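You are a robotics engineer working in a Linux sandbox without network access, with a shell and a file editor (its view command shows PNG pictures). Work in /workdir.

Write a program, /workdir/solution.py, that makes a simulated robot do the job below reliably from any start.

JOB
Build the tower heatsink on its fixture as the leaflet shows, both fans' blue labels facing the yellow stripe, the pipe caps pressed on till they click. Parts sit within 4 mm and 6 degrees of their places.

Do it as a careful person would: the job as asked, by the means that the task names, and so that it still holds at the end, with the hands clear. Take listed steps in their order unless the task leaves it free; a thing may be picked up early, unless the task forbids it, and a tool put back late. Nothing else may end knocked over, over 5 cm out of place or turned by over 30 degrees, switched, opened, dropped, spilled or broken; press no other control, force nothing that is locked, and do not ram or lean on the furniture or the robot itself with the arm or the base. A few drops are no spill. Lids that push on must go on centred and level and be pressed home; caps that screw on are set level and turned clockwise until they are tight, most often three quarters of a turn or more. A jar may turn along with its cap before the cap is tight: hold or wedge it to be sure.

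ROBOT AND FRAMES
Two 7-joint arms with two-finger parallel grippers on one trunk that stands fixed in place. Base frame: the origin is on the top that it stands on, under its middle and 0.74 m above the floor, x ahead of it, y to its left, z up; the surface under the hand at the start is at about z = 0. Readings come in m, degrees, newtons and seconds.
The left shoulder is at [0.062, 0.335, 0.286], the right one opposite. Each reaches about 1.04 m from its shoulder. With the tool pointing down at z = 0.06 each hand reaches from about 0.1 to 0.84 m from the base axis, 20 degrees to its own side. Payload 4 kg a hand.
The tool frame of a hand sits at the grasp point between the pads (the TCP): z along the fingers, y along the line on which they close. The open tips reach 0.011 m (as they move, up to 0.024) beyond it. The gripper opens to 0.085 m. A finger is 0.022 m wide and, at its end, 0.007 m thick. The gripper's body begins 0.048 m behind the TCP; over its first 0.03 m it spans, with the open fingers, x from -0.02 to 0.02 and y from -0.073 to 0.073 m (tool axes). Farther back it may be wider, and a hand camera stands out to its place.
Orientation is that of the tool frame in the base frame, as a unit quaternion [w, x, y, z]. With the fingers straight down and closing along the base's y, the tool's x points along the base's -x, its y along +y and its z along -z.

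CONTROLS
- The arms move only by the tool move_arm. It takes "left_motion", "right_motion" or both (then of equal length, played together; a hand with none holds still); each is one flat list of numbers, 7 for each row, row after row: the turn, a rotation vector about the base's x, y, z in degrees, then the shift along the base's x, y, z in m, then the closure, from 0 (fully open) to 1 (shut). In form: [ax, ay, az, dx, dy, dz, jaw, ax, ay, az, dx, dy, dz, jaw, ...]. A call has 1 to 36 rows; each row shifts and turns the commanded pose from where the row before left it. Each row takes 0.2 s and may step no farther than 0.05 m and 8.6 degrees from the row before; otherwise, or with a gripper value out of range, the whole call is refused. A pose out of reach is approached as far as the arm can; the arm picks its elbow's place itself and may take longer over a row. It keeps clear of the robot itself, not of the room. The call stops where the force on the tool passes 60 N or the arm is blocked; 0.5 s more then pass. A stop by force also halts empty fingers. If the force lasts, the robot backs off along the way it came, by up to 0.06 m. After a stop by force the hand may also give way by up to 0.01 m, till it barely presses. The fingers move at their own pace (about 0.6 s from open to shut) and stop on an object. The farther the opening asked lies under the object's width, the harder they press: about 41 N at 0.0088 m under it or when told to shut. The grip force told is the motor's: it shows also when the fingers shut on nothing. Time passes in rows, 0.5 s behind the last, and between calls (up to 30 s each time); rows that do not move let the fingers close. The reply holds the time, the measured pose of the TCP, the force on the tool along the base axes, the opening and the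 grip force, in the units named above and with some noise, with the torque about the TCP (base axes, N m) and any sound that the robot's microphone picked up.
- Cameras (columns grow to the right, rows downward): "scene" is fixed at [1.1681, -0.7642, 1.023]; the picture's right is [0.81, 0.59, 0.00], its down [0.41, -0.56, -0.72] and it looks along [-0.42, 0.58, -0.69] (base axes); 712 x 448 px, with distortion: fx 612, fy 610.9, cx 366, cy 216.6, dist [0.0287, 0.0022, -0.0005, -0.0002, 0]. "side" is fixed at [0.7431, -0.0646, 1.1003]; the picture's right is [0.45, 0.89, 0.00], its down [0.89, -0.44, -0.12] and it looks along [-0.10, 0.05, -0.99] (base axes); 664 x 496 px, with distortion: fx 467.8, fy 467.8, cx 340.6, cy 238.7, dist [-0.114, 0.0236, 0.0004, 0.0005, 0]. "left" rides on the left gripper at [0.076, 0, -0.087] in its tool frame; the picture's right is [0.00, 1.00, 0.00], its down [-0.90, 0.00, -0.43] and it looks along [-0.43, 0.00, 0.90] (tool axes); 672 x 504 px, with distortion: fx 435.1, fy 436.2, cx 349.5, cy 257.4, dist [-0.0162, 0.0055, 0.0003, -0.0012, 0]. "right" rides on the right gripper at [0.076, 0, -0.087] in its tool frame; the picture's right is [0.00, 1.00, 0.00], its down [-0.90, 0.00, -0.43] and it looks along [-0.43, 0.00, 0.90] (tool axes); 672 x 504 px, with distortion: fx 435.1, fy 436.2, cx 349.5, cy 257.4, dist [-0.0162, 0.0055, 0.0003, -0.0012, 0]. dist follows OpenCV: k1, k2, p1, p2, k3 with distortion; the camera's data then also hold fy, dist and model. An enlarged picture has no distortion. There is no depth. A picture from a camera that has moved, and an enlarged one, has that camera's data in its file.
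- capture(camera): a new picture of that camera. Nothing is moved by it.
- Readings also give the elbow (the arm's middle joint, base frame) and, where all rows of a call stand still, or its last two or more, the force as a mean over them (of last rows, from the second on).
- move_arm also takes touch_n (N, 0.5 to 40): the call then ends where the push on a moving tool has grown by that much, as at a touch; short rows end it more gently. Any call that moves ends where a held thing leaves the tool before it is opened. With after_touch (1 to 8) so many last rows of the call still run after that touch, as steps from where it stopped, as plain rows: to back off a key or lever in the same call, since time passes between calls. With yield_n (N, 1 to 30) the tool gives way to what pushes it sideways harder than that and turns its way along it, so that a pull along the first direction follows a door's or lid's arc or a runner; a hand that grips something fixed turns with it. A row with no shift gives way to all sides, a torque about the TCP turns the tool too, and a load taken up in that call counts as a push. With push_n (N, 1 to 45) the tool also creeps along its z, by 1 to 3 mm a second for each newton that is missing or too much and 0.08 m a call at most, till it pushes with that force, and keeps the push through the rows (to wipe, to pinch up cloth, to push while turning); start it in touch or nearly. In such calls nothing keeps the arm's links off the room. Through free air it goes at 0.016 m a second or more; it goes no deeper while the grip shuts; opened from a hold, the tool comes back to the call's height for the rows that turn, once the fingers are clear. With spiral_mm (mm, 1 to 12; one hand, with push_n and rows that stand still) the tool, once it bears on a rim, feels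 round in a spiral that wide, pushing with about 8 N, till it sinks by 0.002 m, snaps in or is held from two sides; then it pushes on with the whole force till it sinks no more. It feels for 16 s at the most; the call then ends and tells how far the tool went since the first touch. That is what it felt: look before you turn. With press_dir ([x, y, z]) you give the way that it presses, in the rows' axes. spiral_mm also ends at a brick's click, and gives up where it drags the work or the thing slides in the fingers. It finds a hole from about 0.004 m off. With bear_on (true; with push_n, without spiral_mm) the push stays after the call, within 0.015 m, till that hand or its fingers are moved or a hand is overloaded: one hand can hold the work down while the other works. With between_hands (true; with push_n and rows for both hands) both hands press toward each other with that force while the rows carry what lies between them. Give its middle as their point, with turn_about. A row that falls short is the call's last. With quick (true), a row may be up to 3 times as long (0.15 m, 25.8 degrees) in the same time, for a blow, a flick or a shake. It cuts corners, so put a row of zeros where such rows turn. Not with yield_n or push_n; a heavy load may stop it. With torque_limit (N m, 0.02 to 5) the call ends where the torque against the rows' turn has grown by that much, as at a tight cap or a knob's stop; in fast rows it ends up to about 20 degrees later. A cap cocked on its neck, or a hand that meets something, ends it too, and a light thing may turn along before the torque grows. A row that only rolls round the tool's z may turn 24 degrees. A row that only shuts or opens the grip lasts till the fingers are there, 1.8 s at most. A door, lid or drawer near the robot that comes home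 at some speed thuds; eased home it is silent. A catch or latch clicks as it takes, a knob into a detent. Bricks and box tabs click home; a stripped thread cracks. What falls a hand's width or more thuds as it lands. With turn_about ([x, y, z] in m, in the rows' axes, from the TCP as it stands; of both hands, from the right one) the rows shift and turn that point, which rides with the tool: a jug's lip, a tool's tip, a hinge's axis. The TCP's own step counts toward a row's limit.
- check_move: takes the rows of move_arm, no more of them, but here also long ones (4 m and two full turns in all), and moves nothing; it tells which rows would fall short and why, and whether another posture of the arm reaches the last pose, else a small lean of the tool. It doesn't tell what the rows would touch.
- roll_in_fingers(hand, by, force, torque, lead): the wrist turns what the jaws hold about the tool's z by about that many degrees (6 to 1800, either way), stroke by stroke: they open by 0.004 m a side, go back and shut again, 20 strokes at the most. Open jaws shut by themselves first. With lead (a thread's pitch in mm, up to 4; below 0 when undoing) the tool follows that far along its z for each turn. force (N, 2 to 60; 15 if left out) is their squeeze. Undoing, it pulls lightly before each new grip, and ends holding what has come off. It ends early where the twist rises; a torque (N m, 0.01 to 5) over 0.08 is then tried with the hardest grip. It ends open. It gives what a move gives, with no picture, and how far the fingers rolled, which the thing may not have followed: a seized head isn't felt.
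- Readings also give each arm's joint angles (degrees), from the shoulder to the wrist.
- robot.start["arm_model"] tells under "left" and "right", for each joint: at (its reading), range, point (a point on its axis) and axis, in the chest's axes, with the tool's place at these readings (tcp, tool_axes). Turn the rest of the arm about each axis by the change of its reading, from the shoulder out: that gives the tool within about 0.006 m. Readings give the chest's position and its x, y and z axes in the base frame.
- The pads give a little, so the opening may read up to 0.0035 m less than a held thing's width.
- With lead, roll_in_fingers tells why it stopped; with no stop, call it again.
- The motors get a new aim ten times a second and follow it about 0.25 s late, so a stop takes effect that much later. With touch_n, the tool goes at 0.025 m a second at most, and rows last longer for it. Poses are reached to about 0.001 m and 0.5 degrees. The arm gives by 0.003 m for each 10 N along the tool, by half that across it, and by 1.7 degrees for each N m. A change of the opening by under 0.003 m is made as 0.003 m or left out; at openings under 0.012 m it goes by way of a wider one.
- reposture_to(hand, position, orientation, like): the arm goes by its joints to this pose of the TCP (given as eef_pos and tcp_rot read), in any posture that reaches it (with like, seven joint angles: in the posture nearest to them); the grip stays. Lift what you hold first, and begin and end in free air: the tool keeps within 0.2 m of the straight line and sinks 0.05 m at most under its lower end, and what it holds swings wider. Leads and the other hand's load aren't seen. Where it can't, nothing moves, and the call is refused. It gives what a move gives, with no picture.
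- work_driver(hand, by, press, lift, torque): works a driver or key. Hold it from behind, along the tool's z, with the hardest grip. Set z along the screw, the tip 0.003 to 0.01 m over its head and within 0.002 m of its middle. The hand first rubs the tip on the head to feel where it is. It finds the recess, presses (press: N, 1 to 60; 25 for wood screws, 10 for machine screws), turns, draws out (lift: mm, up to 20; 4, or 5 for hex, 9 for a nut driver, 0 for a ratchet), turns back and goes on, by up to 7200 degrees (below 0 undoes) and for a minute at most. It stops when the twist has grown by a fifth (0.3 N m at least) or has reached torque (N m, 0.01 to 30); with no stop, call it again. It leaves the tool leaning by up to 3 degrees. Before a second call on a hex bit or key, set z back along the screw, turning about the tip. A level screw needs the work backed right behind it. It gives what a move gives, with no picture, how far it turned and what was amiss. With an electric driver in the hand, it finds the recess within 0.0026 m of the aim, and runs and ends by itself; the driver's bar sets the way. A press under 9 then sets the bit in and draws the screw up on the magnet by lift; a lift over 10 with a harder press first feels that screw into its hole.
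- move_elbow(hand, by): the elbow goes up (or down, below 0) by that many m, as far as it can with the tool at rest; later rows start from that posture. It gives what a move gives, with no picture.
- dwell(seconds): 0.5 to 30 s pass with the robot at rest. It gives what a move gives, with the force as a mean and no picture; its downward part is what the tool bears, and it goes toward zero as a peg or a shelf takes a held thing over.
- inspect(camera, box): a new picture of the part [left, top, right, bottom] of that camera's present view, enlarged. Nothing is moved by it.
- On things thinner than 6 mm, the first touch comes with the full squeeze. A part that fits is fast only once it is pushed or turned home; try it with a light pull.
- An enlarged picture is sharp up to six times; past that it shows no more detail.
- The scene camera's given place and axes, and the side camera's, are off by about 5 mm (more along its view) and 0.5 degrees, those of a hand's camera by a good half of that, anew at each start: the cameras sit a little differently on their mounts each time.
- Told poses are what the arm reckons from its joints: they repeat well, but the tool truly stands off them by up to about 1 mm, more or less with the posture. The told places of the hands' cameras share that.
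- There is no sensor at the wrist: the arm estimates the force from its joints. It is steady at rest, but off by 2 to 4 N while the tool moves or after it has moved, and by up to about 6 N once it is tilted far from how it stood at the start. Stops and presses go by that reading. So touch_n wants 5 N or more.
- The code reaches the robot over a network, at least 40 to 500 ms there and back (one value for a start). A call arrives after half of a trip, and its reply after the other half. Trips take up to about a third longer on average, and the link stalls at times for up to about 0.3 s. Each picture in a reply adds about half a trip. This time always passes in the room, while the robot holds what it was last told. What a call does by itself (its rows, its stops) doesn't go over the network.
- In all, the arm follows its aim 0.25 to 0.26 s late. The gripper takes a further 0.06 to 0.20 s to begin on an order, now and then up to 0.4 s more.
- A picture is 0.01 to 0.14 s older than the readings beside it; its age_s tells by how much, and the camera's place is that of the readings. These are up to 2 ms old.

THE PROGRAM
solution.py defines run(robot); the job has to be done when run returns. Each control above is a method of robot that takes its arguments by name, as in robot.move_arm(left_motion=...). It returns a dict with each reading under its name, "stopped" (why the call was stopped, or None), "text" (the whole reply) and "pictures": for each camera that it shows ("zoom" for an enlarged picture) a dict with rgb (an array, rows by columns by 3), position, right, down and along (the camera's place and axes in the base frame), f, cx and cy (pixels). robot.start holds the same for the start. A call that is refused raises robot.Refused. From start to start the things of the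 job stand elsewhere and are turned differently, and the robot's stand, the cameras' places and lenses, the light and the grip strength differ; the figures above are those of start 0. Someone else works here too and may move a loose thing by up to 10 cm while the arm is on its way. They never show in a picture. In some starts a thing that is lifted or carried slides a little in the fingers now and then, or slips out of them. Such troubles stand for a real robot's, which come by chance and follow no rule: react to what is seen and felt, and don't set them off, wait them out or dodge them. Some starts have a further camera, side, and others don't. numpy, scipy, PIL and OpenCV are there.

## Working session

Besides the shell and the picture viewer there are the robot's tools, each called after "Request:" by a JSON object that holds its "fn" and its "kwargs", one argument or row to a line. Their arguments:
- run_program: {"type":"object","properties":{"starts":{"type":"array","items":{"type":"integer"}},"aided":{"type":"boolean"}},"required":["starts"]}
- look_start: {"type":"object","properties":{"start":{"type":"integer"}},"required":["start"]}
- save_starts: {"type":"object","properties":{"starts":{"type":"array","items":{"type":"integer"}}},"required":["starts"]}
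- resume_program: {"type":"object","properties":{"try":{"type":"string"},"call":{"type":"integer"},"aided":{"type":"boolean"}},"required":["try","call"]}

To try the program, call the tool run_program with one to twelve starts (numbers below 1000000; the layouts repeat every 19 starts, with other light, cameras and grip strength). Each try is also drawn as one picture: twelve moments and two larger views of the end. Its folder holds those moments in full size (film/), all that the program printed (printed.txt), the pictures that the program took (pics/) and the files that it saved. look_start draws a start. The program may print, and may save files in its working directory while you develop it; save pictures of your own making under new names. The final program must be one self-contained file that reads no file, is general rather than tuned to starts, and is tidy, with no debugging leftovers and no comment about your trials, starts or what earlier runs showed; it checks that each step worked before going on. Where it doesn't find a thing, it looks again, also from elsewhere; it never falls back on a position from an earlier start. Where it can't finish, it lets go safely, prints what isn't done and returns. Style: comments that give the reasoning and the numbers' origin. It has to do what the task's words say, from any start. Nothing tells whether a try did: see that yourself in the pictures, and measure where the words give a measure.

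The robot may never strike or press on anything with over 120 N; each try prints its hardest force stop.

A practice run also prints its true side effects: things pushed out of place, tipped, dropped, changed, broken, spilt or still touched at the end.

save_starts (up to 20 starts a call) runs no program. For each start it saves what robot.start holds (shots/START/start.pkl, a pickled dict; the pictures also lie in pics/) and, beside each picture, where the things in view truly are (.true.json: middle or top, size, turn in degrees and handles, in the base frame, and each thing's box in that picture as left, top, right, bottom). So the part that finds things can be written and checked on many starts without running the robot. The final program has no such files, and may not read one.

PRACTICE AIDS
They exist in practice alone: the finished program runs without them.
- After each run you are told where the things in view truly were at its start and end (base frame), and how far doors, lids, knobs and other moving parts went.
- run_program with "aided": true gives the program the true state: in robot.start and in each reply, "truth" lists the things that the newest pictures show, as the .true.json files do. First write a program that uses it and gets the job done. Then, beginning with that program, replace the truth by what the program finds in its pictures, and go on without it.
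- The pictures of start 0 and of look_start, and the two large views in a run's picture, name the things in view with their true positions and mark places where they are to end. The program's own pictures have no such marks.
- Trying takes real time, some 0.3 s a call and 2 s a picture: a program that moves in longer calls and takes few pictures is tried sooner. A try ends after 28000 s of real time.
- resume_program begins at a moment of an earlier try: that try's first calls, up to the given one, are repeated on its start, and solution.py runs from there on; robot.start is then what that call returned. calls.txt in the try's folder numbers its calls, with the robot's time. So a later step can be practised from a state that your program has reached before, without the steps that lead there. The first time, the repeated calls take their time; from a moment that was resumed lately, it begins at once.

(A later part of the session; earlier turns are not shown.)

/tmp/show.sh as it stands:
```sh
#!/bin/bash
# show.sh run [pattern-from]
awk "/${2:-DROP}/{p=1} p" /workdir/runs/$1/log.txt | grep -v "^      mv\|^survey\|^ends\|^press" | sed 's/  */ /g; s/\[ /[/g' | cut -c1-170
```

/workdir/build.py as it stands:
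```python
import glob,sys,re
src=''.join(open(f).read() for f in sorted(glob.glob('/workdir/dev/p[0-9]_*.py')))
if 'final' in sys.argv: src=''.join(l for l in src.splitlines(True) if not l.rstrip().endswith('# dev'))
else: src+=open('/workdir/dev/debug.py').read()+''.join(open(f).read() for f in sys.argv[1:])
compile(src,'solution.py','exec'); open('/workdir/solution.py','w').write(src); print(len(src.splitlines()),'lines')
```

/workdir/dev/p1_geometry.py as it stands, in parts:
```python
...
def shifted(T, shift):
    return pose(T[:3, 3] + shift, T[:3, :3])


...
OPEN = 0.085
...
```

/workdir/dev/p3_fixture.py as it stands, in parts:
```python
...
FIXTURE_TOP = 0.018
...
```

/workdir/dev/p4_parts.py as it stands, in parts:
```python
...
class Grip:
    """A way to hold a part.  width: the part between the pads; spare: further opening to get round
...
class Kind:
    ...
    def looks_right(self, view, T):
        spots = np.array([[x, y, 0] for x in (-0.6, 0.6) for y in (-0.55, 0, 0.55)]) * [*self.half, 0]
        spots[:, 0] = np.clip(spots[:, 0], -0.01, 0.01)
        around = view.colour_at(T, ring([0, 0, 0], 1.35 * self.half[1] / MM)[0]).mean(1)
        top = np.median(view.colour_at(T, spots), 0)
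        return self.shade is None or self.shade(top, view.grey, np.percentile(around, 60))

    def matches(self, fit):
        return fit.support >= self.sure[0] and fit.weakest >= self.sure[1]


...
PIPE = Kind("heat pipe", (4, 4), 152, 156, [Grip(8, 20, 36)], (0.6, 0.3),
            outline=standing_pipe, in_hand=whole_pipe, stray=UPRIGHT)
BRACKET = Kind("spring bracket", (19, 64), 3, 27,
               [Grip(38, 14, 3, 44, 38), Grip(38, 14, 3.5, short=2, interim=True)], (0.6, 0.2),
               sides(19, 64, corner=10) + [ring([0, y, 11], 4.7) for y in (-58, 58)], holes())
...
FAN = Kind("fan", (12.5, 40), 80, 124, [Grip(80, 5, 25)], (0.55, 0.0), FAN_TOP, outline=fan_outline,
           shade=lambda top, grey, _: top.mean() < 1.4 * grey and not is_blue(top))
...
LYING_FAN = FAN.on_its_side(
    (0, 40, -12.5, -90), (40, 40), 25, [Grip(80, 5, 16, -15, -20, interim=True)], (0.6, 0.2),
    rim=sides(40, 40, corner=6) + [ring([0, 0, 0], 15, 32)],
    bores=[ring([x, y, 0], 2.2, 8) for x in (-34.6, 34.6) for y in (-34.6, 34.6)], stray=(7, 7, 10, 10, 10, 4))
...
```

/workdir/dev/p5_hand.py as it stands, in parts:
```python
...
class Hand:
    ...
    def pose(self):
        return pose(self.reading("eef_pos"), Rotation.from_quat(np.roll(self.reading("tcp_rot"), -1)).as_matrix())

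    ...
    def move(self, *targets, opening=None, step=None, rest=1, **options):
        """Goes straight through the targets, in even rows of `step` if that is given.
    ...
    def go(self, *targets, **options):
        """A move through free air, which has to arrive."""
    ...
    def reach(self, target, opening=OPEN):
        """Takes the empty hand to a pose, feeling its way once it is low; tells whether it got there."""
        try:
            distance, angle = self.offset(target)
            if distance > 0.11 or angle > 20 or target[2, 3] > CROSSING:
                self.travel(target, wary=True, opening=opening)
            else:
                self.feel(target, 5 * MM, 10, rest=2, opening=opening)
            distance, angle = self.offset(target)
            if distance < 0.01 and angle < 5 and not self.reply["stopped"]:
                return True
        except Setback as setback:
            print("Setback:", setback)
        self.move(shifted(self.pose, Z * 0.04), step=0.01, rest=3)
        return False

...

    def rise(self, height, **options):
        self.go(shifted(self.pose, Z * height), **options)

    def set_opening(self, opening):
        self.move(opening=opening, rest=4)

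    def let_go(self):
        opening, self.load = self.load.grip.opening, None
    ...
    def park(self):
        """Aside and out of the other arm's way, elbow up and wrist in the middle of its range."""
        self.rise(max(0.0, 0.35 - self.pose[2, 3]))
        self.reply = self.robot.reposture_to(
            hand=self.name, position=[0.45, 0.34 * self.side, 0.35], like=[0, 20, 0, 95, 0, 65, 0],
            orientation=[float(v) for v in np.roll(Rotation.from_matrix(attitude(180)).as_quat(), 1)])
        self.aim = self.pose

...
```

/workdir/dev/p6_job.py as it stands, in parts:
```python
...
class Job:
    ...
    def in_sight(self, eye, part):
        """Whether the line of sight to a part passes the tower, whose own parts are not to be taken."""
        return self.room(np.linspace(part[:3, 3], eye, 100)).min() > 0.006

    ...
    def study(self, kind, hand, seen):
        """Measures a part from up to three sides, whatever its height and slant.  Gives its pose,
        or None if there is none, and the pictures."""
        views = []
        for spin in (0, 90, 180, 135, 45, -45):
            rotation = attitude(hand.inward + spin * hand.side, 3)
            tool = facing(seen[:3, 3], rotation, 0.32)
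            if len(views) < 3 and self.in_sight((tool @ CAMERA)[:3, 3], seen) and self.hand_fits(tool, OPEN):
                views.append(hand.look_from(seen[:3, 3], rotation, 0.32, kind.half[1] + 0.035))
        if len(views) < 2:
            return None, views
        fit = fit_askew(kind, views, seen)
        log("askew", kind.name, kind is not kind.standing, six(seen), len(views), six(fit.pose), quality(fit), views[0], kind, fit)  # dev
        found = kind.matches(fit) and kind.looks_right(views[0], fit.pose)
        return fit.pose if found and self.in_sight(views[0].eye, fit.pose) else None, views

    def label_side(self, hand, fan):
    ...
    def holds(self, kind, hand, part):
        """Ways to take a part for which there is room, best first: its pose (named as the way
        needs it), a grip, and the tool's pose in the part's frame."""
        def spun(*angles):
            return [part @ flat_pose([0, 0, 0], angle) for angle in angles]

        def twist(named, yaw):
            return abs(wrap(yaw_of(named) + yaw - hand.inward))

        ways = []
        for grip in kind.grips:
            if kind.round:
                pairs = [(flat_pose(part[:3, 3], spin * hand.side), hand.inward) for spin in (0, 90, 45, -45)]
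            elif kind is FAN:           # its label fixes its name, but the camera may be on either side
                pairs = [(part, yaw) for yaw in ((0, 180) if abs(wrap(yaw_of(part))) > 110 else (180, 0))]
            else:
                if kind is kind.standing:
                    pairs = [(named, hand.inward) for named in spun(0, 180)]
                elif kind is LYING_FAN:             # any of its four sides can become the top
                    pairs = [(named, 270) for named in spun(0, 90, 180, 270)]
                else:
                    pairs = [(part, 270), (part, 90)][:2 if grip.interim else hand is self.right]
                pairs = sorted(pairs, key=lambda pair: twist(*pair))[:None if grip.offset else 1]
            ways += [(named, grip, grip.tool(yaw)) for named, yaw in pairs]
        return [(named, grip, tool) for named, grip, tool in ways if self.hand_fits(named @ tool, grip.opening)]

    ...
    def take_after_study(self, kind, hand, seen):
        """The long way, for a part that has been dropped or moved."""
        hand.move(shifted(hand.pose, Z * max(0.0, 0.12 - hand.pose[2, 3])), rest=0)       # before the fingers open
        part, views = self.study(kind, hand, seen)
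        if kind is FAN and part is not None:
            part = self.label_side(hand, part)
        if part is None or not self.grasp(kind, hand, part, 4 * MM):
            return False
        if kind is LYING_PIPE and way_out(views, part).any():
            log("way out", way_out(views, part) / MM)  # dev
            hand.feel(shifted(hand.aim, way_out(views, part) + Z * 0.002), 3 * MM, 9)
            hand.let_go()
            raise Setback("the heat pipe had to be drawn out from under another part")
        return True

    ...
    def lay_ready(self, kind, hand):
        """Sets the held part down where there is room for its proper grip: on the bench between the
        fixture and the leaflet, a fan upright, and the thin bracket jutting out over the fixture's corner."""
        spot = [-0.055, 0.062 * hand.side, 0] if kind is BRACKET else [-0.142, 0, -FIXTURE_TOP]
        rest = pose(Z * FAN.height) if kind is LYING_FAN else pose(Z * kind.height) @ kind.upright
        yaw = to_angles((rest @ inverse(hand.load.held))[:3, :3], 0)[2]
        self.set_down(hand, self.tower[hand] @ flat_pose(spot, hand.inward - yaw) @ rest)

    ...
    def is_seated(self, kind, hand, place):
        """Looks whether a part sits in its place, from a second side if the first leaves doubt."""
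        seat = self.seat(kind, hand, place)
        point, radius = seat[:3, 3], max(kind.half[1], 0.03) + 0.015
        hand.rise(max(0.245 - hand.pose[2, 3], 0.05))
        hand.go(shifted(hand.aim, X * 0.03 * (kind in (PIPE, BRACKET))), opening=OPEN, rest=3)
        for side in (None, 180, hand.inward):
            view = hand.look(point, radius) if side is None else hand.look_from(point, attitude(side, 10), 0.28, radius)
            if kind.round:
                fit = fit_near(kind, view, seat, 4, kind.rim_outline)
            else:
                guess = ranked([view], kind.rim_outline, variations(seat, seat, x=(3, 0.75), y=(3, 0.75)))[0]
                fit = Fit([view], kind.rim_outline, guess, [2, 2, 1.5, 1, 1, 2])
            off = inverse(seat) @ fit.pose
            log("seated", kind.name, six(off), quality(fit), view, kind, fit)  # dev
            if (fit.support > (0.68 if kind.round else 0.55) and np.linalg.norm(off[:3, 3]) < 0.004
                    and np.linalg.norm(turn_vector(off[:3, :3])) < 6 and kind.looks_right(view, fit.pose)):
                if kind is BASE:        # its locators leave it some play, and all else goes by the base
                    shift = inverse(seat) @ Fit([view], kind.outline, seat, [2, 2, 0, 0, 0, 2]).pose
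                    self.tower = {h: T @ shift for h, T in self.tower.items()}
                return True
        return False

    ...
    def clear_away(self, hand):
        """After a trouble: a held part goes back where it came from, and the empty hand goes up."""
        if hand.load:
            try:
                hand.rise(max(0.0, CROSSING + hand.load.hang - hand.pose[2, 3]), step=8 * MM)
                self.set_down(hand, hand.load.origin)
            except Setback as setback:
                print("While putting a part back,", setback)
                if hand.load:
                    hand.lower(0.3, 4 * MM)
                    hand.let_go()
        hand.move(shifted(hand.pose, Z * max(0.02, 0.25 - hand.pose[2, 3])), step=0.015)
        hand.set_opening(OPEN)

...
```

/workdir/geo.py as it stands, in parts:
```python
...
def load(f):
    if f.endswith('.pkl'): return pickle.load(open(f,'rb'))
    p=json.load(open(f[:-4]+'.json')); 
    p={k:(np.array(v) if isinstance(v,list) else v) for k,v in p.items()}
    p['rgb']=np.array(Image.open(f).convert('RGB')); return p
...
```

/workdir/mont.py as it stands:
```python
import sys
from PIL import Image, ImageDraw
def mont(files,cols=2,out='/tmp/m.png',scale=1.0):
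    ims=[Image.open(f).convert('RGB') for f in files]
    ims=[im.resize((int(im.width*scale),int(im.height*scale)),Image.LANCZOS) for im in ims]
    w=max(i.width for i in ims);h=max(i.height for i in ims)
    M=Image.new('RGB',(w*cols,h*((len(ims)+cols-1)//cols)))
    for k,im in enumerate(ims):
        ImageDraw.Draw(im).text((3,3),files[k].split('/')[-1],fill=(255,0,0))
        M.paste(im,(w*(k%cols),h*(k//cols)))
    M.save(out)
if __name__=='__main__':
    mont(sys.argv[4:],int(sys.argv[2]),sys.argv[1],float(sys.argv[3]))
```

```bash
cd /workdir && /tmp/show.sh 026_start5 "---- fan" | head -120
```

```text
---- fan cradle [0, 0, 0] 1540.6
close fan cradle [394.9 -239.7 33.5 0. -0. 0.1] q 0.99/1.00 #119
close fan cradle [395. -239.5 33.4 0. -0. 0.1] q 0.85/0.47 #120
held fan cradle [0. 0.3 0. -0. 0.1 -0.1] q 0.82/0.26 #121
entry False 116.7 [-0.4 -1.5 -0.5]
seat True 0.3 [-1.1 -0.4 -0.3] [0.3 0.5 0.3 0.1 -0.1 0.2]
seated fan cradle [0. 0.1 0.6 -0.2 -0. 0.2] q 0.91/0.75 #122
---- fin pack [0, 0, 0] 1608.3
close fin pack [360.6 153.8 20. -0. 0.1 0.1] q 1.00/1.00 #124
close fin pack [360.7 153.8 20. 0. 0.1 0. ] q 1.00/1.00 #125
held fin pack [0.2 0.1 0.3 0. -0. 0.1] q 1.00/1.00 #126
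entry False 86.8 [1.9 -1. 2.8]
seat True 0.8 [3.1 -0.4 4.5] [-0.3 -0.3 0.8 0. 0.2 0. ]
seated fin pack [0.9 -0. -0.6 0.1 0.1 0.1] q 0.93/0.94 #127
---- fin pack [0, 0, 14] 1678.2
close fin pack [508.7 153.6 20. -0. -0. 0. ] q 1.00/1.00 #128
close fin pack [508.8 153.6 19.8 -0. -0. 0. ] q 1.00/1.00 #129
TROUBLE the fin pack slipped out of the fingers [507.5 173.2 245.7 115.6 -115.1 22.4]
close fin pack [508.8 154.1 20. 0. 0. 0.2] q 1.00/1.00 #131
close fin pack [508.6 153.9 19.7 -0. -0. 0.2] q 1.00/1.00 #132
held fin pack [0. -0. -0.3 0. -0.1 -0.2] q 0.99/1.00 #133
entry False 74.2 [1.7 -1.7 1.1]
seat True -2.2 [0.5 0.5 4.4] [0.8 -0.1 -2.2 -0. -0. -0. ]
seated fin pack [0.4 -0.3 -1.6 0. -0.1 -0.1] q 0.99/1.00 #134
---- fin pack [0, 0, 28] 1770.3
close fin pack [387.1 314. 19.9 0. -0. 0.1] q 1.00/1.00 #135
close fin pack [387.1 314. 19.9 0. -0. 0. ] q 1.00/1.00 #136
DROP fin pack 0.25 from [387.1 314. 19.9] at [393.6 337.9 247. ] thud
TROUBLE dropped on purpose [393.6 337.9 247. 115.6 -115.1 22.1]
close fin pack [380. 347.9 19.9 0. 0. -40.1] q 1.00/1.00 #138
close fin pack [380. 347.7 19.7 0. 0. -40.1] q 1.00/1.00 #139
held fin pack [-0. -0.3 0.1 0. -0. 0.1] q 0.99/1.00 #140
entry False 59.6 [3. 0.2 1.6]
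seat True -1.9 [0. -1.1 5.2] [0. 0.4 -1.9 -0.2 -0.1 -0.4]
seated fin pack [-0.2 0.3 -1.8 0. -0.1 -0.4] q 1.00/1.00 #141
---- fin pack [0, 0, 42] 1869.8
close fin pack [582.7 153.7 20.1 -0. -0. 0. ] q 1.00/1.00 #142
close fin pack [582.7 153.7 20.1 -0. -0. 0. ] q 1.00/1.00 #143
TROUBLE the fin pack slipped out of the fingers [529.3 69. 249.3 115.8 -114.8 22.8]
close fin pack [434.9 153.7 20.1 -0. 0. 0. ] q 1.00/1.00 #145
close fin pack [434.7 153.7 19.8 -0. -0. 0. ] q 1.00/1.00 #146
held fin pack [0.4 0.2 0.1 0. -0.1 -0.6] q 0.99/1.00 #147
entry False 45.6 [1.1 -0.9 1.8]
seat True -1.9 [0.8 -0.7 4.3] [0.5 0.1 -1.9 0. 0.1 0.2]
seated fin pack [0.4 0.3 -1.6 0. -0. 0.2] q 1.00/1.00 #148
---- fin pack [0, 0, 56] 1962.7
askew fin pack False [543.8 54.8 20. 0. 0. 177.8] 3 [542.7 57.2 29.3 -1.4 10.4 175.5] q 0.63/0.18 #152
askew fin pack False [545.6 99.4 20.1 -0. 0. 177.7] 3 [544.5 79.1 26.8 -0.4 10.5 175.5] q 1.00/1.00 #155
close fin pack [544.6 79.2 26.2 -6.8 -0.2 -4.2] q 1.00/1.00 #156
TROUBLE the fin pack slipped out of the fingers [548.1 125.4 64.6 106.4 -115.2 28.4]
askew fin pack False [545.8 77.5 20.2 -0. 0. 177. ] 3 [544.7 79. 26.6 -0.3 10.5 175.1] q 0.97/1.00 #160
close fin pack [545. 79. 26.2 -6.8 -0.2 -4.6] q 1.00/1.00 #161
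held fin pack [-0.3 0.3 0.2 0. -0.2 -0.2] q 1.00/1.00 #162
entry False 31.7 [1.3 0.2 2.9]
seat True -1.9 [1.5 -0.1 3.5] [0.8 0.2 -1.9 0. 0. 0.3]
seated fin pack [0.7 0.2 -1.6 0.1 -0. 0.3] q 1.00/1.00 #163
---- fan [-35, 0, 0] 2154.1
close fan [486.5 313.7 84.9 0. 0. -0. ] q 0.94/0.91 #165
close fan [486.6 313.6 85. 0. 0.1 0. ] q 0.97/1.00 #166
held fan [-0.4 0.2 0.2 -0.4 0.1 0.4] q 0.92/0.91 #167
entry False 8.3 [2.8 1.1 1.6]
seat True -0.9 [2.4 1.1 4. ] [-0.5 -0.1 -0.9 0.1 -0.1 -0.2]
seated fan [0.6 0.1 -0.8 0.1 -0. 0.1] q 0.75/1.00 #168
---- fan [35, 0, 0] 2212.6
close fan [571.3 313.5 85. -0. -0. -0. ] q 0.95/0.94 #169
close fan [571.6 313.5 85.4 0. 0.1 -0. ] q 0.95/0.97 #170
DROP fan 0.46 from [571.6 313.5 85.4] at [553.6 130.2 261.2] thud, thud
TROUBLE dropped on purpose [553.6 130.2 261.2 180. -0.5 0.2]
askew fan True [515.8 309.7 31. 0. 0. 0. ] 3 [518.2 310.4 14.5 0.3 -0.9 0. ] q 0.25/0.00 #174
askew fan True [627.1 485.9 31. 0. 0. 0. ] 3 [638.8 504.3 6.3 -3. -0.4 -0.2] q 0.18/0.00 #177
askew fan True [570.8 128.4 31. 0. 0. 0. ] 3 [577.4 118.4 6.7 0.5 -0.1 0. ] q 0.19/0.00 #180
askew fan True [627.1 349.7 31. 0. 0. 0. ] 3 [627.6 349.4 69.1 -0.8 -22.3 0.5] q 0.17/0.00 #183
askew fan False [487.6 304.3 86. 0. 0. 0.1] 3 [488.5 315. 89.1 -3.5 2.7 1.3] q 0.24/0.00 #186
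askew fan False [630.8 172.5 85.9 -0. -0. 0.2] 3 [652. 168.5 95.1 0.2 3.5 0. ] q 0.29/0.00 #189
askew fan False [535.2 -43.7 85.9 0. 0. 0.1] 3 [534. -52.4 74.5 -3.3 2.5 -0.3] q 0.41/0.16 #193
askew fan True [590.8 -187.4 31. 0. 0. 0. ] 3 [595.7 -204. 12. -9. 3.4 1.8] q 0.18/0.00 #196
askew fan True [590.8 118.8 31. 0. 0. 0. ] 3 [596.5 118.4 6.6 0.3 -0. 0. ] q 0.24/0.00 #199
askew fan True [628.3 341.3 31. 0. 0. 0. ] 3 [627.5 339.2 69.2 -3.2 -21.6 1.9] q 0.17/0.00 #202
askew fan True [627. -103.7 31. 0. 0. 0. ] 3 [635.6 -117.1 23.2 0.4 8.1 0. ] q 0.13/0.00 #205
askew fan False [568.9 277.2 86. 0. 0. 0.1] 3 [573.2 301.7 81.3 -2.1 6.4 0.5] q 0.23/0.00 #208
askew fan False [553.3 -107.2 86.2 0. 0. 90. ] 3 [527.5 -115.8 82. 6.2 -7.1 90.3] q 0.34/0.12 #211
askew fan False [537.5 -48.4 85.6 0. 0. 0.2] 3 [534.3 -52.5 74.4 -2.8 2.5 -0. ] q 0.50/0.37 #215
askew fan True [586.7 108.7 31. 0. 0. 0. ] 3 [596.6 118.5 6.4 -0.1 -0.1 -0. ] q 0.25/0.00 #218
askew fan True [586.7 -200.1 31. 0. 0. 0. ] 3 [594.7 -204.7 6.2 -0.1 0.1 0. ] q 0.25/0.00 #221
askew fan True [355.5 -200.1 31. 0. 0. 0. ] 3 [342.2 -204.9 7.7 -1.8 -0.1 0. ] q 0.21/0.03 #224
askew fan True [626.7 32.4 31. 0. 0. 0. ] 3 [637.8 38.3 6.6 -0.2 -0.8 -0. ] q 0.18/0.00 #227
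askew fan False [562.1 -23.5 86.1 -0. -0. 0.4] 3 [534. -48.7 73.3 -9.2 5.3 1.4] q 0.45/0.36 #230
askew fan True [350.3 122.1 31. 0. 0. 0. ] 3 [346.8 118.4 7.3 0.7 0.5 -0.2] q 0.22/0.00 #235
askew fan True [530.3 305.8 31. 0. 0. 0. ] 3 [549.3 313.9 16.5 -0.1 2. -0. ] q 0.30/0.00 #238
askew fan True [564. 122.1 31. 0. 0. 0. ] 3 [577.3 118.4 6.2 0. 0. 0. ] q 0.22/0.00 #241
askew fan False [429.7 -32.9 86.2 -0. 0.1 0.9] 3 [434.2 -24.6 58.9 -13.2 -7.2 -2.3] q 0.32/0.00 #244
askew fan False [461.3 31.7 86. -0. 0. 90. ] 3 [452.9 52.8 93.1 11.4 -27.7 86. ] q 0.15/0.00 #247
askew fan True [623.6 496. 31. 0. 0. 0. ] 3 [639.1 509.6 2.2 -9.7 -1.9 -1.2] q 0.20/0.00 #251
askew fan True [534.9 317.2 31. 0. 0. 0. ] 3 [549.3 314. 12.6 0.5 -3.2 0. ] q 0.27/0.00 #254
askew fan True [568.6 136. 31. 0. 0. 0. ] 3 [577.5 118.5 7.1 1.1 0. 0. ] q 0.21/0.00 #257
askew fan True [356.1 357.2 31. 0. 0. 0. ] 3 [347. 358.9 6.5 -0.4 0.2 0.1] q 0.22/0.00 #260
askew fan False [556.6 324.1 86.1 0. -0. -0.3] 3 [567.5 322.8 80.3 -0.6 1. 0.4] q 0.23/0.00 #263
askew fan False [537.5 -53. 85.2 -0. 0.1 179.7] 3 [534. -52.3 73.6 -5.1 -5.8 -179.3] q 0.43/0.36 #267
askew fan True [405.5 -383.3 31. 0. 0. 0. ] 3 [389.3 -387.2 12.7 2.5 -15.9 -0.2] q 0.22/0.00 #270
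askew fan True [590.5 -209.5 31. 0. 0. 0. ] 3 [595.9 -204.7 9.1 -4. -0.1 0.1] q 0.22/0.00 #273
askew fan True [589.3 -430.8 31. 0. 0. 0. ] 3 [574.7 -441.4 25.1 -0.1 5.3 0. ] q 0.28/0.00 #276
askew fan True [626.8 18. 31. 0. 0. 0. ] 3 [633. 13.2 39.7 8.9 1.1 1.4] q 0.10/0.00 #279
askew fan False [570.3 -95.8 85.9 0. 0. -0.1] 3 [560.7 -99. 47.5 0.1 9.2 0.4] q 0.33/0.04 #282
TROUBLE the left arm was held up (out of reach) [569.9 -45.7 331.3 -125.7 -125.9 -3. ]
FAILED the left arm was held up (out of reach)
---- top cover [0, 0, 0] 3254.0
close top cover [410. -399.8 24.2 -0.1 -0. -0. ] q 1.00/1.00 #284
close top cover [409.9 -400. 24. -0. -0. -0. ] q 1.00/1.00 #285
held top cover [0.3 0.3 -0. 0. 0. 0.1] q 1.00/1.00 #286
entry False 23.2 [0.1 0. -4.5]
seat True -1.7 [-0.5 0.3 -2.2] [0.3 -0.2 -1.7 -0.1 0.1 -0.2]
seated top cover [-0.1 -0.1 -1.8 0.1 0. -0.2] q 1.00/1.00 #287
---- pipe cap [0, 33, 0] 3318.6
close pipe cap [584.8 -339.7 27. 0. 0. 0. ] q 1.00/1.00 #289
close pipe cap [584.9 -339.7 27. 0. 0. 0. ] q 1.00/1.00 #290
held pipe cap [0.1 0.4 -0.1 0. 0.3 -0. ] q 1.00/1.00 #291
entry False 5.6 [1.3 -0.8 -2.4]
seat True 0.5 [0.1 0.2 -1.6] [0.5 0.4 0.5 0.3 0. 0. ]
on cap 0.4 0
seated pipe cap [0.2 0.4 0. 0. 0. 0. ] q 1.00/1.00 #292
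```

```bash
cd /workdir && /tmp/show.sh 026_start1 "DROP fan" | head -70; cat runs/026_start1/printed.txt | head -40
```

```text
DROP fan 0.47 from [584.8 332.5 85.7] at [559.7 141.6 261.9] thud
TROUBLE dropped on purpose [559.7 141.6 261.9 180. 1.4 -0.5]
askew fan True [616.7 18.6 31. 0. 0. 15. ] 3 [617.4 14.4 24.6 -0.2 0.2 14.4] q 0.88/0.75 #90
not reached [629.1 36.3 226.4 -167.7 -58.5 19.8] [636.3 19.3 20.9 173.2 21.9 -30.8]
close fan [617.8 14.9 25. -0.1 0.2 14.4] q 0.75/0.25 #91
touched at pick [613.3 34.8 31.3 100.5 129.1 -18.3] [613. 33.8 21.3 100.1 129. -18. ]
askew fan True [621.7 486.1 31. 0. 0. 0. ] 3 [637.4 465.2 9.9 -0.1 4.2 0.1] q 0.15/0.00 #94
askew fan True [625.5 368.6 31. 0. 0. 0. ] 3 [637.1 381.9 5.9 -6.5 -3.9 -0.7] q 0.19/0.00 #97
askew fan True [548. 326.1 31. 0. 0. 3. ] 3 [553.2 334.1 17. 0.1 -2.6 2.5] q 0.20/0.00 #100
askew fan False [557.6 30.7 85.9 -0. -0. 14.6] 3 [573.3 36.5 99.9 11.2 2.2 9.2] q 0.19/0.00 #103
askew fan False [498.9 314.5 86.1 -0. -0. 3.5] 3 [499.8 330.1 85.6 -2.5 4.4 3.4] q 0.24/0.00 #106
askew fan False [535.9 -43. 86. 0. 0. -1.1] 3 [534.7 -51.6 73.3 -6.2 -7.6 -0.8] q 0.35/0.12 #110
askew fan True [627.6 -60.2 31. 0. 0. 0. ] 3 [637.5 -63. 20.9 -24.8 -20.4 4.1] q 0.11/0.00 #113
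TROUBLE the left arm was held up (out of reach) [627.8 -8.3 311.7 127. 126.7 3.9]
askew fan True [616.5 18.2 31. 0. 0. 15. ] 3 [617.5 14.4 24.7 -0.3 0.1 14.4] q 0.88/0.75 #117
not reached [629.2 35.3 235. -167.9 -59.3 18.8] [636.3 19.2 20.9 173.2 21.8 -30.7]
close fan [617.6 14.9 25.2 -0.1 0.2 14.4] q 0.76/0.38 #118
touched at pick [613.2 34.4 31.7 99.5 129. -18.4] [612.8 33.7 21.5 100. 129. -18. ]
askew fan True [622.7 485.7 31. 0. 0. 0. ] 3 [637.5 505.5 5.2 -3.4 -0.6 -0.3] q 0.18/0.00 #121
askew fan True [591.5 145.7 31. 0. 0. 3. ] 3 [599.2 137.5 5.4 0. 0.1 2.5] q 0.18/0.00 #124
askew fan True [626.5 368.2 31. 0. 0. 0. ] 3 [607.9 378.3 6.6 -0.9 1. 2.7] q 0.24/0.00 #127
askew fan False [535.9 -44. 85.9 -0. 0. -1.2] 3 [534.4 -45.5 69.3 -13.3 0.2 -0.1] q 0.40/0.22 #131
askew fan True [591. -186.6 31. 0. 0. 0. ] 3 [595.5 -204.3 6.1 -0.4 0.4 0.1] q 0.22/0.00 #134
askew fan True [382.3 128.4 31. 0. 0. 3. ] 3 [365.8 127.8 6.5 0.9 0.2 2.5] q 0.17/0.00 #137
askew fan True [629.8 360.9 31. 0. 0. 0. ] 3 [637.3 348.8 10.5 11.5 2.1 1.7] q 0.19/0.00 #140
askew fan False [518.2 25.5 86. -0.1 -0. 90.1] 3 [526.3 29. 59.6 -2.5 21.7 87. ] q 0.27/0.00 #143
askew fan False [512.6 289.3 86.1 -0. 0. 3. ] 3 [503. 304.3 79.7 -4.5 6.6 2.8] q 0.19/0.00 #146
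askew fan True [587.6 -198.9 31. 0. 0. 0. ] 3 [596.7 -204.1 9.5 -5.8 -0.1 -0. ] q 0.14/0.00 #150
askew fan True [607.6 126.1 31. 0. 0. 3. ] 3 [618.1 138.5 6.2 0.1 0.2 2.5] q 0.25/0.00 #153
askew fan True [606.4 -72.7 31. 0. 0. 0. ] 3 [606.7 -71.3 9.7 -12.6 2.3 1.6] q 0.13/0.00 #156
askew fan False [538.4 -60.8 86.1 0. -0. -0.2] 3 [534.3 -51.2 70.5 -5. 1. -0.7] q 0.40/0.24 #159
askew fan True [371.7 130.2 31. 0. 0. 3. ] 3 [368.4 126.3 4.2 2.1 2.1 1.5] q 0.15/0.00 #165
askew fan False [436. -47.2 86. -0. 0. -2.2] 3 [436.5 -35.5 48. -2.5 -7.9 -1.2] q 0.25/0.00 #168
askew fan False [274.5 116.2 86. 0. 0. -0.6] 3 [248.1 118.2 68.9 5.1 10.9 -2.8] q 0.28/0.07 #171
askew fan True [622.4 496.2 31. 0. 0. 0. ] 3 [637.7 506.7 4.2 -4.8 -0.6 -0.3] q 0.18/0.00 #175
askew fan True [547.4 332.5 31. 0. 0. 3. ] 3 [553.5 329.6 16.5 -0. -2. 2.5] q 0.21/0.00 #178
askew fan True [623.6 376.2 31. 0. 0. 0. ] 3 [637.3 379.4 6.1 0.1 0.3 0.1] q 0.19/0.00 #181
askew fan True [606.1 153.7 31. 0. 0. 3. ] 3 [618.2 138.4 5.8 0.6 0.2 2.5] q 0.24/0.00 #184
askew fan False [536.9 -62.4 85.9 0. -0. -1. ] 3 [534.8 -52. 73.4 -5.5 1.9 -0.6] q 0.50/0.30 #188
askew fan True [617.5 9.8 31. 0. 0. 15. ] 3 [617.3 14.5 24.4 -0.2 0.4 14.4] q 0.87/0.75 #191
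not reached [627.1 33. 232.2 -167.8 -59.4 19.7] [636.2 19.3 20.5 173.2 21.8 -31.1]
close fan [617.8 14.2 25. 0. 0.4 14.3] q 0.87/0.79 #192
touched at pick [613.8 33.4 31.4 100.3 129.2 -18.3] [613. 33.1 21.3 100.3 129.2 -18. ]
askew fan True [435. -382.7 31. 0. 0. 0. ] 3 [429.7 -386.9 9. 0.1 23.1 0. ] q 0.19/0.00 #195
askew fan True [628.7 -85.2 31. 0. 0. 0. ] 3 [628.8 -84.3 59. -16. -23. 1.2] q 0.12/0.00 #198
TROUBLE the left arm was held up (out of reach) [627. -32.8 253.7 -125.8 -126.1 -3. ]
askew fan True [616.9 17.8 31. 0. 0. 15. ] 3 [617.5 14.5 24.6 0. 0.2 14.4] q 0.88/0.75 #202
not reached [628.9 36.4 226.4 -168. -58.1 20. ] [636.3 19.3 20.8 173.4 21.9 -31. ]
close fan [617.7 15. 25. -0. 0.3 14.4] q 0.80/0.50 #203
touched at pick [613. 34.4 31.3 100.5 129.1 -18.6] [612.9 33.9 21.3 100.1 129.1 -18. ]
askew fan True [625.6 486.6 31. 0. 0. 0. ] 3 [637.6 506.4 4.3 -4.7 -1. -0.5] q 0.18/0.00 #206
askew fan True [625.6 369.1 31. 0. 0. 0. ] 3 [637.4 379. 6.3 -0.4 -1. 0.2] q 0.21/0.00 #209
askew fan True [548.1 326.6 31. 0. 0. 3. ] 3 [558.5 330.7 15.8 0. 1.7 2.5] q 0.23/0.00 #212
askew fan False [563.5 4.8 85.9 0. -0. 2. ] 3 [578. -14.7 89.9 -8.3 17.8 1.6] q 0.17/0.00 #215
askew fan False [535.6 -44. 86. -0. 0. -1. ] 3 [534.8 -47.9 81.9 -3.9 1.7 -1.3] q 0.47/0.16 #219
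askew fan True [591.6 -190.3 31. 0. 0. 0. ] 3 [596.4 -204.1 8.4 -3.8 0. 0. ] q 0.16/0.00 #222
askew fan True [381.6 128.5 31. 0. 0. 3. ] 3 [368.3 127.9 5.7 -0.1 0.1 2.5] q 0.22/0.00 #225
askew fan True [627.8 -59. 31. 0. 0. 0. ] 3 [628.2 -55. 44. -29.9 -4.1 3.1] q 0.12/0.00 #228
askew fan False [565. -56.4 86. 0. -0. -1.1] 3 [570.4 -62.6 66. -0.2 15.6 0.1] q 0.17/0.00 #231
askew fan False [570.4 -2.1 86. -0. -0. 0.1] 3 [566. -17.2 78.3 5.2 7.6 -0.1] q 0.23/0.00 #234
askew fan True [588.2 -198.7 31. 0. 0. 0. ] 3 [595.5 -204.2 5.3 0.4 0.1 0.1] q 0.22/0.00 #238
askew fan True [590.7 130.1 31. 0. 0. 3. ] 3 [599.1 137.7 6. -0. 0.2 2.6] q 0.21/0.00 #241
askew fan True [627. -72.4 31. 0. 0. 0. ] 3 [637.4 -63. 25.4 -28. -19.4 4.4] q 0.14/0.00 #244
askew fan False [539.4 -41.7 85.9 -0. -0. -0.7] 3 [534.7 -55. 71.7 -1.3 3.9 -0.3] q 0.42/0.32 #247
askew fan True [371.9 130. 31. 0. 0. 3. ] 3 [368.4 126.8 5.2 1.5 0.8 2.3] q 0.17/0.00 #253
askew fan False [436.6 -46.1 86.1 -0. 0. 0.2] 3 [436. -34.9 51.5 -6.5 -5.8 -1. ] q 0.24/0.00 #256
askew fan False [411.5 6.1 86. 0. -0. 0. ] 3 [431.4 -6.1 113.3 -3. 21.7 -1.9] q 0.11/0.00 #259
askew fan True [618.6 496.8 31. 0. 0. 0. ] 3 [636.5 511.1 2. -12.5 1.4 1.1] q 0.13/0.00 #263
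askew fan True [367.4 365.5 31. 0. 0. 3. ] 3 [356.7 367.6 8.3 -3.5 -0. 2.6] q 0.16/0.00 #266
askew fan True [623.6 376.8 31. 0. 0. 0. ] 3 [608.3 378.3 1.5 6.2 -0.5 2.8] q 0.19/0.00 #269
Setback: dropped on purpose
Setback: dropped on purpose
Setback: dropped on purpose
Setback: dropped on purpose
Setback: the left arm was held up (out of reach)
Setback: the left arm was held up (out of reach)
Setback: the left arm was held up (out of reach)
Setback: the left arm was held up (out of reach)
Setback: the left arm was held up (out of reach)
Setback: the left arm was held up (out of reach)
Setback: the left arm was held up (out of reach)
Setback: the left arm was held up (out of reach)
Setback: the left arm was held up (out of reach)
Setback: the left arm was held up (out of reach)
Setback: the left arm was held up (out of reach)
Setback: the left arm was held up (out of reach)
Setback: the left arm was held up (out of reach)
Setback: the left arm was held up (out of reach)
Setback: the left arm was held up (out of reach)
Setback: the left arm was held up (out of reach)
Setback: the left arm was held up (out of reach)
FAILED 13 no loose fan was found that could be taken
Setback: the right arm was held up (out of reach)
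Setback: dropped on purpose
```

```bash
cd /workdir && /tmp/show.sh 026_start5 "DROP heat" | head -70; cat runs/026_start5/printed.txt | head -40
```

```text
DROP heat pipe 0.58 from [520.2 -459.5 158. ] at [504.2 -164.4 335.2] thud
TROUBLE dropped on purpose [504.2 -164.4 335.2 -127.4 -127. 0.2]
seated heat pipe [-0.2 0.5 0. 0. 0. 0. ] q 0.23/0.00 #30
seated heat pipe [0. -3.8 0. 0. 0. 0. ] q 0.11/0.06 #31
seated heat pipe [-0. 2.1 0. 0. 0. 0. ] q 0.37/0.24 #32
close heat pipe [519.9 -419.5 158. 0. 0. 0. ] q 0.91/0.78 #34
close heat pipe [520.2 -420. 158. 0. 0. 0. ] q 0.98/1.00 #35
TROUBLE the heat pipe slipped out of the fingers [457.3 -61.3 229.5 -126.5 -127.2 -0.7]
seated heat pipe [-4. 0.3 0. 0. 0. 0. ] q 0.22/0.18 #36
seated heat pipe [1.3 -1.7 0. 0. 0. 0. ] q 0.09/0.07 #37
seated heat pipe [-1.6 2.4 0. 0. 0. 0. ] q 0.34/0.24 #38
askew heat pipe True [495.6 -172.4 10. 0. 0. 6. ] 3 [495.7 -178.4 21.6 0.7 0. 5.6] q 0.99/1.00 #42
close heat pipe [495.9 -178.4 21.6 0.7 0. 5.4] q 0.97/1.00 #43
touched at pick [495.8 -178.1 45.2 121. 133.1 1.3] [495.9 -178.6 40.6 -120.9 -132.7 -0.7]
close heat pipe [496. -178.4 21.6 0.7 0. 5.6] q 1.00/1.00 #44
TROUBLE the heat pipe had to be set down for a better grip [357.3 -96.9 32. -126.6 -126.3 0.2]
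askew heat pipe True [358.3 -33.9 10. 0. 0. 0. ] 3 [356.8 -51.2 6.3 -4.1 0. 0.1] q 0.69/0.78 #48
close heat pipe [357.5 -51.2 6.3 -4.1 0. 0.2] q 0.86/0.97 #49
held heat pipe [-0. 0.1 -0.1 0.5 -0.9 0. ] q 0.60/0.47 #50
held heat pipe [-0. -0.1 -0.3 0.3 -1. 0. ] q 0.55/0.38 #51
TROUBLE the heat pipe could not be made out in the fingers [427.5 -82.8 169.4 -80.5 -79.8 -60.9]
askew heat pipe True [357.3 -69.3 10. 0. 0. 177. ] 3 [356.7 -52. 6.6 -4.2 -0.1 -0.7] q 0.62/0.59 #56
close heat pipe [357.3 -52.1 6.6 -4.2 -0.1 -0.6] q 0.85/0.93 #57
held heat pipe [-0. 0.4 2.5 0.5 -0.1 -0. ] q 0.99/1.00 #58
entry False 8.2 [-0.5 -0.6 -3. ]
seat False -4.3 [0.9 -1.4 4.5] [0.4 -1. -4.3 0.8 0.1 -0. ]
seated heat pipe [0. -0.1 0. 0. 0. 0. ] q 0.96/0.89 #59
---- heat pipe [0, -33, 0] 703.7
askew heat pipe False [499.6 -80.8 158. 0. 0. 0. ] 3 [499. -61.3 173.3 0. 0. 0. ] q 0.82/0.88 #63
askew heat pipe False [548.8 -102.1 158. 0. 0. 0. ] 3 [559.7 -88.5 130.5 0. 0. 0. ] q 0.24/0.21 #66
askew heat pipe True [330.7 -60.3 10. 0. 0. 31.5] 3 [322. -47. 2.5 -0.5 -0.1 30.1] q 0.66/0.59 #70
close heat pipe [322.2 -46.9 2.5 -0.5 -0.1 29.9] q 0.97/0.97 #71
TROUBLE the heat pipe had to be set down for a better grip [357.1 -50.2 24.6 127.4 127. 0. ]
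askew heat pipe False [499.1 -80.2 158. 0. 0. 0. ] 3 [499. -61.1 174. 0. 0. 0. ] q 0.89/0.88 #75
askew heat pipe True [358.2 21.5 10. 0. 0. 0. ] 3 [356.6 -53.7 1.8 0.6 0. -0.3] q 0.81/1.00 #78
close heat pipe [357.3 -53.7 1.8 0.6 0. -0. ] q 0.97/0.98 #79
touched at pick [357.5 -31.9 26.3 119.1 120. -15.5] [357.3 -31.7 22.6 119.6 119.6 -15.2]
close heat pipe [357.4 -53.7 1.8 0.6 0. -0. ] q 0.99/1.00 #80
touched at pick [357. -53. 24.1 -127.1 -126.8 -0.5] [357.4 -53.9 20.8 -127. -126.9 -0.6]
close heat pipe [357.4 -53.7 1.8 0.6 0. -0.1] q 1.00/1.00 #81
touched at pick [357.4 -99.1 24.1 -127.1 -126.8 -0.4] [357.4 -98.9 20.4 -127.1 -126.9 -0.6]
close heat pipe [356.7 -53.7 1.8 0.6 0. -0.2] q 1.00/1.00 #82
TROUBLE the heat pipe had to be set down for a better grip [357.3 -95.4 24.3 127.3 127.3 0.2]
askew heat pipe False [499. -79.6 158. 0. 0. 0. ] 3 [499. -61. 173.2 0. 0. 0. ] q 0.89/0.92 #86
askew heat pipe True [360. -67.9 10. 0. 0. 0. ] 3 [356.3 -51.8 1.5 0.1 -0.7 179.9] q 0.69/0.72 #90
close heat pipe [356.7 -51.8 1.5 0.1 -0.7 179.5] q 0.96/0.97 #91
touched at pick [356.6 -74.2 26.2 -118.8 119.3 16.3] [356.5 -74.2 21.9 -118.5 119.5 16.1]
close heat pipe [357. -51.8 1.5 -0.1 0.7 -179.7] q 0.99/1.00 #92
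TROUBLE the heat pipe had to be set down for a better grip [358.1 -50.2 24.5 -127. -127.4 -0.2]
askew heat pipe False [499.4 -80.1 158. 0. 0. 0. ] 3 [498.8 -60.9 173.5 0. 0. 0. ] q 0.75/0.78 #96
askew heat pipe True [359.7 21.5 10. 0. 0. 0. ] 3 [357.1 -51. 1.3 -0. 0.8 -179.9] q 0.71/0.87 #99
close heat pipe [357.6 -51. 1.3 -0. 0.8 -179.9] q 0.95/0.95 #100
touched at pick [358.2 -72.7 26.2 -119. 118.9 16.1] [357.7 -73.4 21.7 -119.1 118.8 16.2]
close heat pipe [357.8 -51. 1.3 -0. 0.8 -179.4] q 0.97/1.00 #101
touched at pick [357.3 -52.2 24.1 -126.8 -127.5 -0.2] [357.8 -51.2 20.3 -126.4 -127.7 -0.6]
close heat pipe [357.8 -51. 1.3 -0. 0.8 -179.6] q 0.98/0.98 #102
touched at pick [359.1 -95.8 24.3 -126.8 -127.5 -0.9] [358.1 -96.2 19.9 -126.6 -127.5 -0.6]
close heat pipe [357.1 -51. 1.3 0. -0.8 179.9] q 1.00/1.00 #103
touched at pick [356.1 -7.4 24. -127.5 126.6 0.5] [357.1 -6.2 20.8 -126.9 127.1 0.6]
askew heat pipe True [359.7 -54.5 10. 0. 0. 0. ] 3 [357.1 -51.1 1.9 0. 0.7 -179.8] q 0.62/0.71 #106
close heat pipe [357.3 -51.1 1.9 0. 0.7 -179.9] q 0.95/0.95 #107
held heat pipe [-0. 0.3 3.2 0.2 -0.1 -0. ] q 0.99/1.00 #108
entry False 7.8 [1.1 -0.7 -4.9]
seat True -0.9 [0.6 -0.4 -2.1] [-0.2 0.3 -0.9 0.2 -0. -0.2]
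seated heat pipe [0.1 -0.1 0. 0. 0. 0. ] q 0.96/0.89 #109
---- spring bracket [0, 0, 0] 1424.4
close spring bracket [505. -245.6 17.4 0. -0. -3. ] q 0.91/0.75 #111
close spring bracket [505.5 -245.5 17.6 0. 0. -3. ] q 0.91/0.75 #112
DROP spring bracket 0.14 from [505.5 -245.5 17.6] at [502.5 -303.3 245.3] 
TROUBLE dropped on purpose [502.5 -303.3 245.3 -108.5 -103.1 -36.8]
Setback: dropped on purpose
Setback: the heat pipe slipped out of the fingers
Setback: the heat pipe had to be set down for a better grip
Setback: the heat pipe could not be made out in the fingers
Setback: the heat pipe had to be set down for a better grip
Setback: the heat pipe had to be set down for a better grip
Setback: the heat pipe had to be set down for a better grip
Setback: dropped on purpose
Setback: the fin pack slipped out of the fingers
Setback: dropped on purpose
Setback: the fin pack slipped out of the fingers
Setback: the fin pack slipped out of the fingers
Setback: dropped on purpose
Setback: the left arm was held up (out of reach)
Setback: the left arm was held up (out of reach)
Setback: the left arm was held up (out of reach)
Setback: the left arm was held up (out of reach)
Setback: the left arm was held up (out of reach)
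Setback: the left arm was held up (out of reach)
Setback: the left arm was held up (out of reach)
FAILED 13 the left arm was held up (out of reach)
Setback: dropped on purpose
```

```bash
cd /workdir && ls runs/026_start5/ | head -5; python3 mont.py /tmp/m.png 3 0.8 runs/026_start5/o048_askew.jpg runs/026_start5/o050_held.jpg runs/026_start5/o051_held.jpg runs/026_start5/o058_held.jpg runs/026_start5/o078_askew.jpg runs/026_start1/o090_askew.jpg
```

```text
calls.txt
film
film.png
log.txt
o015_close.jpg
```

View /tmp/m.png

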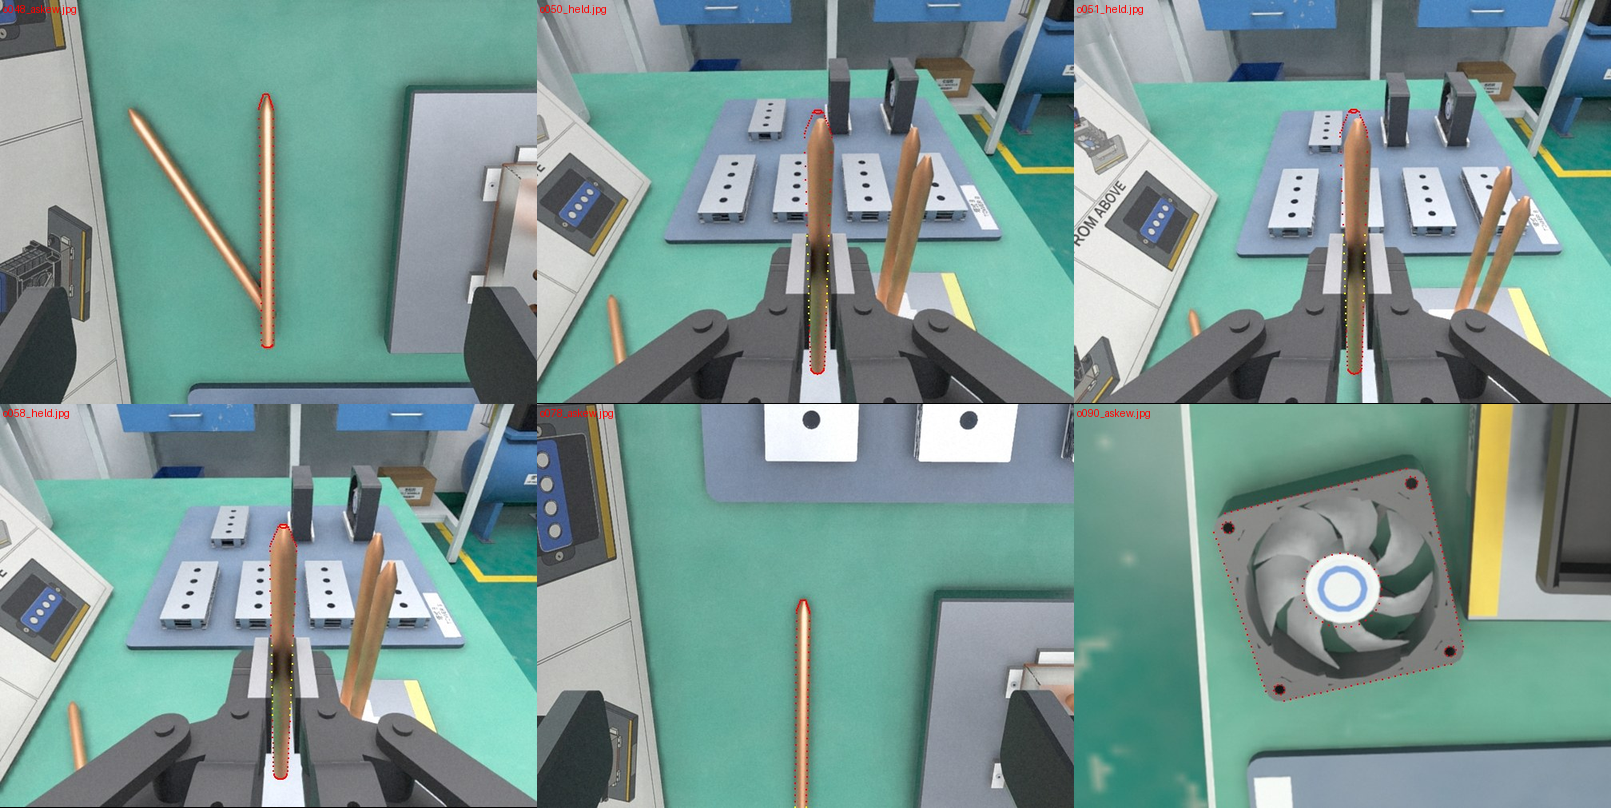

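```bash
cd /workdir && python3 - <<'E'
import re
def sub(f,a,b):
    s=open(f).read(); assert s.count(a)==1,(f,a,s.count(a)); open(f,'w').write(s.replace(a,b))
J='dev/p6_job.py'; H='dev/p5_hand.py'; P='dev/p4_parts.py'
sub(J,'''        found = kind.matches(fit) and kind.looks_right(views[0], fit.pose)
        return fit.pose if found and self.in_sight(views[0].eye, fit.pose) else None, views
''','''        if not (kind.matches(fit) and kind.looks_right(views[0], fit.pose) and self.in_sight(views[0].eye, fit.pose)):
            return None, views
        lowest = self.tower[hand][2, 3] - FIXTURE_TOP + kind.height         # nothing is sunk in the bench
        return shifted(fit.pose, Z * max(0.0, lowest - fit.pose[2, 3])), views
''')
sub(J,'''                pairs = sorted(pairs, key=lambda pair: twist(*pair))[:None if grip.offset else 1]
''','''                pairs.sort(key=lambda pair: twist(*pair))
                if not grip.offset:                 # half a turn then gives the same grip
                    del pairs[len(pairs) // 2:]
''')
sub(J,'''        rest = pose(Z * FAN.height) if kind is LYING_FAN else pose(Z * kind.height) @ kind.upright
''','''        stand_up = kind is LYING_FAN and hand.load.grip.lean
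        rest = pose(Z * FAN.height) if stand_up else pose(Z * kind.height) @ kind.upright
''')
sub(P,'''    (0, 40, -12.5, -90), (40, 40), 25, [Grip(80, 5, 16, -15, -20, interim=True)], (0.6, 0.2),
    rim=''','''    (0, 40, -12.5, -90), (40, 40), 25, [Grip(80, 5, 16, -15, -20, interim=True), Grip(80, 5, 12, interim=True)],
    (0.6, 0.2), rim=''')
sub(H,'''    def rise(self, height, **options):
        self.go(shifted(self.pose, Z * height), **options)
''','''    def rise(self, height, **options):
        self.go(shifted(self.pose, Z * height), **options)

    def withdraw(self, level, least=0.0, **options):
        """Takes the empty hand up to that level, or as near to it as the arm reaches."""
        self.move(shifted(self.pose, Z * max(least, level - self.pose[2, 3])), **options)
''')
sub(H,'''        self.rise(max(0.0, 0.35 - self.pose[2, 3]))
''','''        self.withdraw(0.35)
''')
sub(H,'''        self.move(shifted(self.pose, Z * 0.04), step=0.01, rest=3)
''','''        self.withdraw(0, 0.04, step=0.01, rest=3)
''')
sub(J,'''        hand.move(shifted(hand.pose, Z * max(0.0, 0.12 - hand.pose[2, 3])), rest=0)       # before the fingers open
''','''        hand.withdraw(0.12, rest=0)         # before the fingers open
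''')
sub(J,'''        hand.rise(max(0.245 - hand.pose[2, 3], 0.05))
        hand.go(shifted(hand.aim, X * 0.03 * (kind in (PIPE, BRACKET))), opening=OPEN, rest=3)
''','''        hand.withdraw(0.245, 0.05)
        hand.move(shifted(hand.aim, X * 0.03 * (kind in (PIPE, BRACKET))), opening=OPEN, rest=3)
''')
sub(J,'''        hand.move(shifted(hand.pose, Z * max(0.02, 0.25 - hand.pose[2, 3])), step=0.015)
''','''        hand.withdraw(0.25, 0.02, step=0.015)
''')
E
grep -n "pairs" dev/p6_job.py; python3 build.py
```

```text
166:                pairs = [(flat_pose(part[:3, 3], spin * hand.side), hand.inward) for spin in (0, 90, 45, -45)]
168:                pairs = [(part, yaw) for yaw in ((0, 180) if abs(wrap(yaw_of(part))) > 110 else (180, 0))]
171:                    pairs = [(named, hand.inward) for named in spun(0, 180)]
173:                    pairs = [(named, 270) for named in spun(0, 90, 180, 270)]
175:                    pairs = [(part, 270), (part, 90)][:2 if grip.interim else hand is self.right]
176:                pairs.sort(key=lambda pair: twist(*pair))
178:                    del pairs[len(pairs) // 2:]
179:            ways += [(named, grip, grip.tool(yaw)) for named, yaw in pairs]
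1445 lines
```

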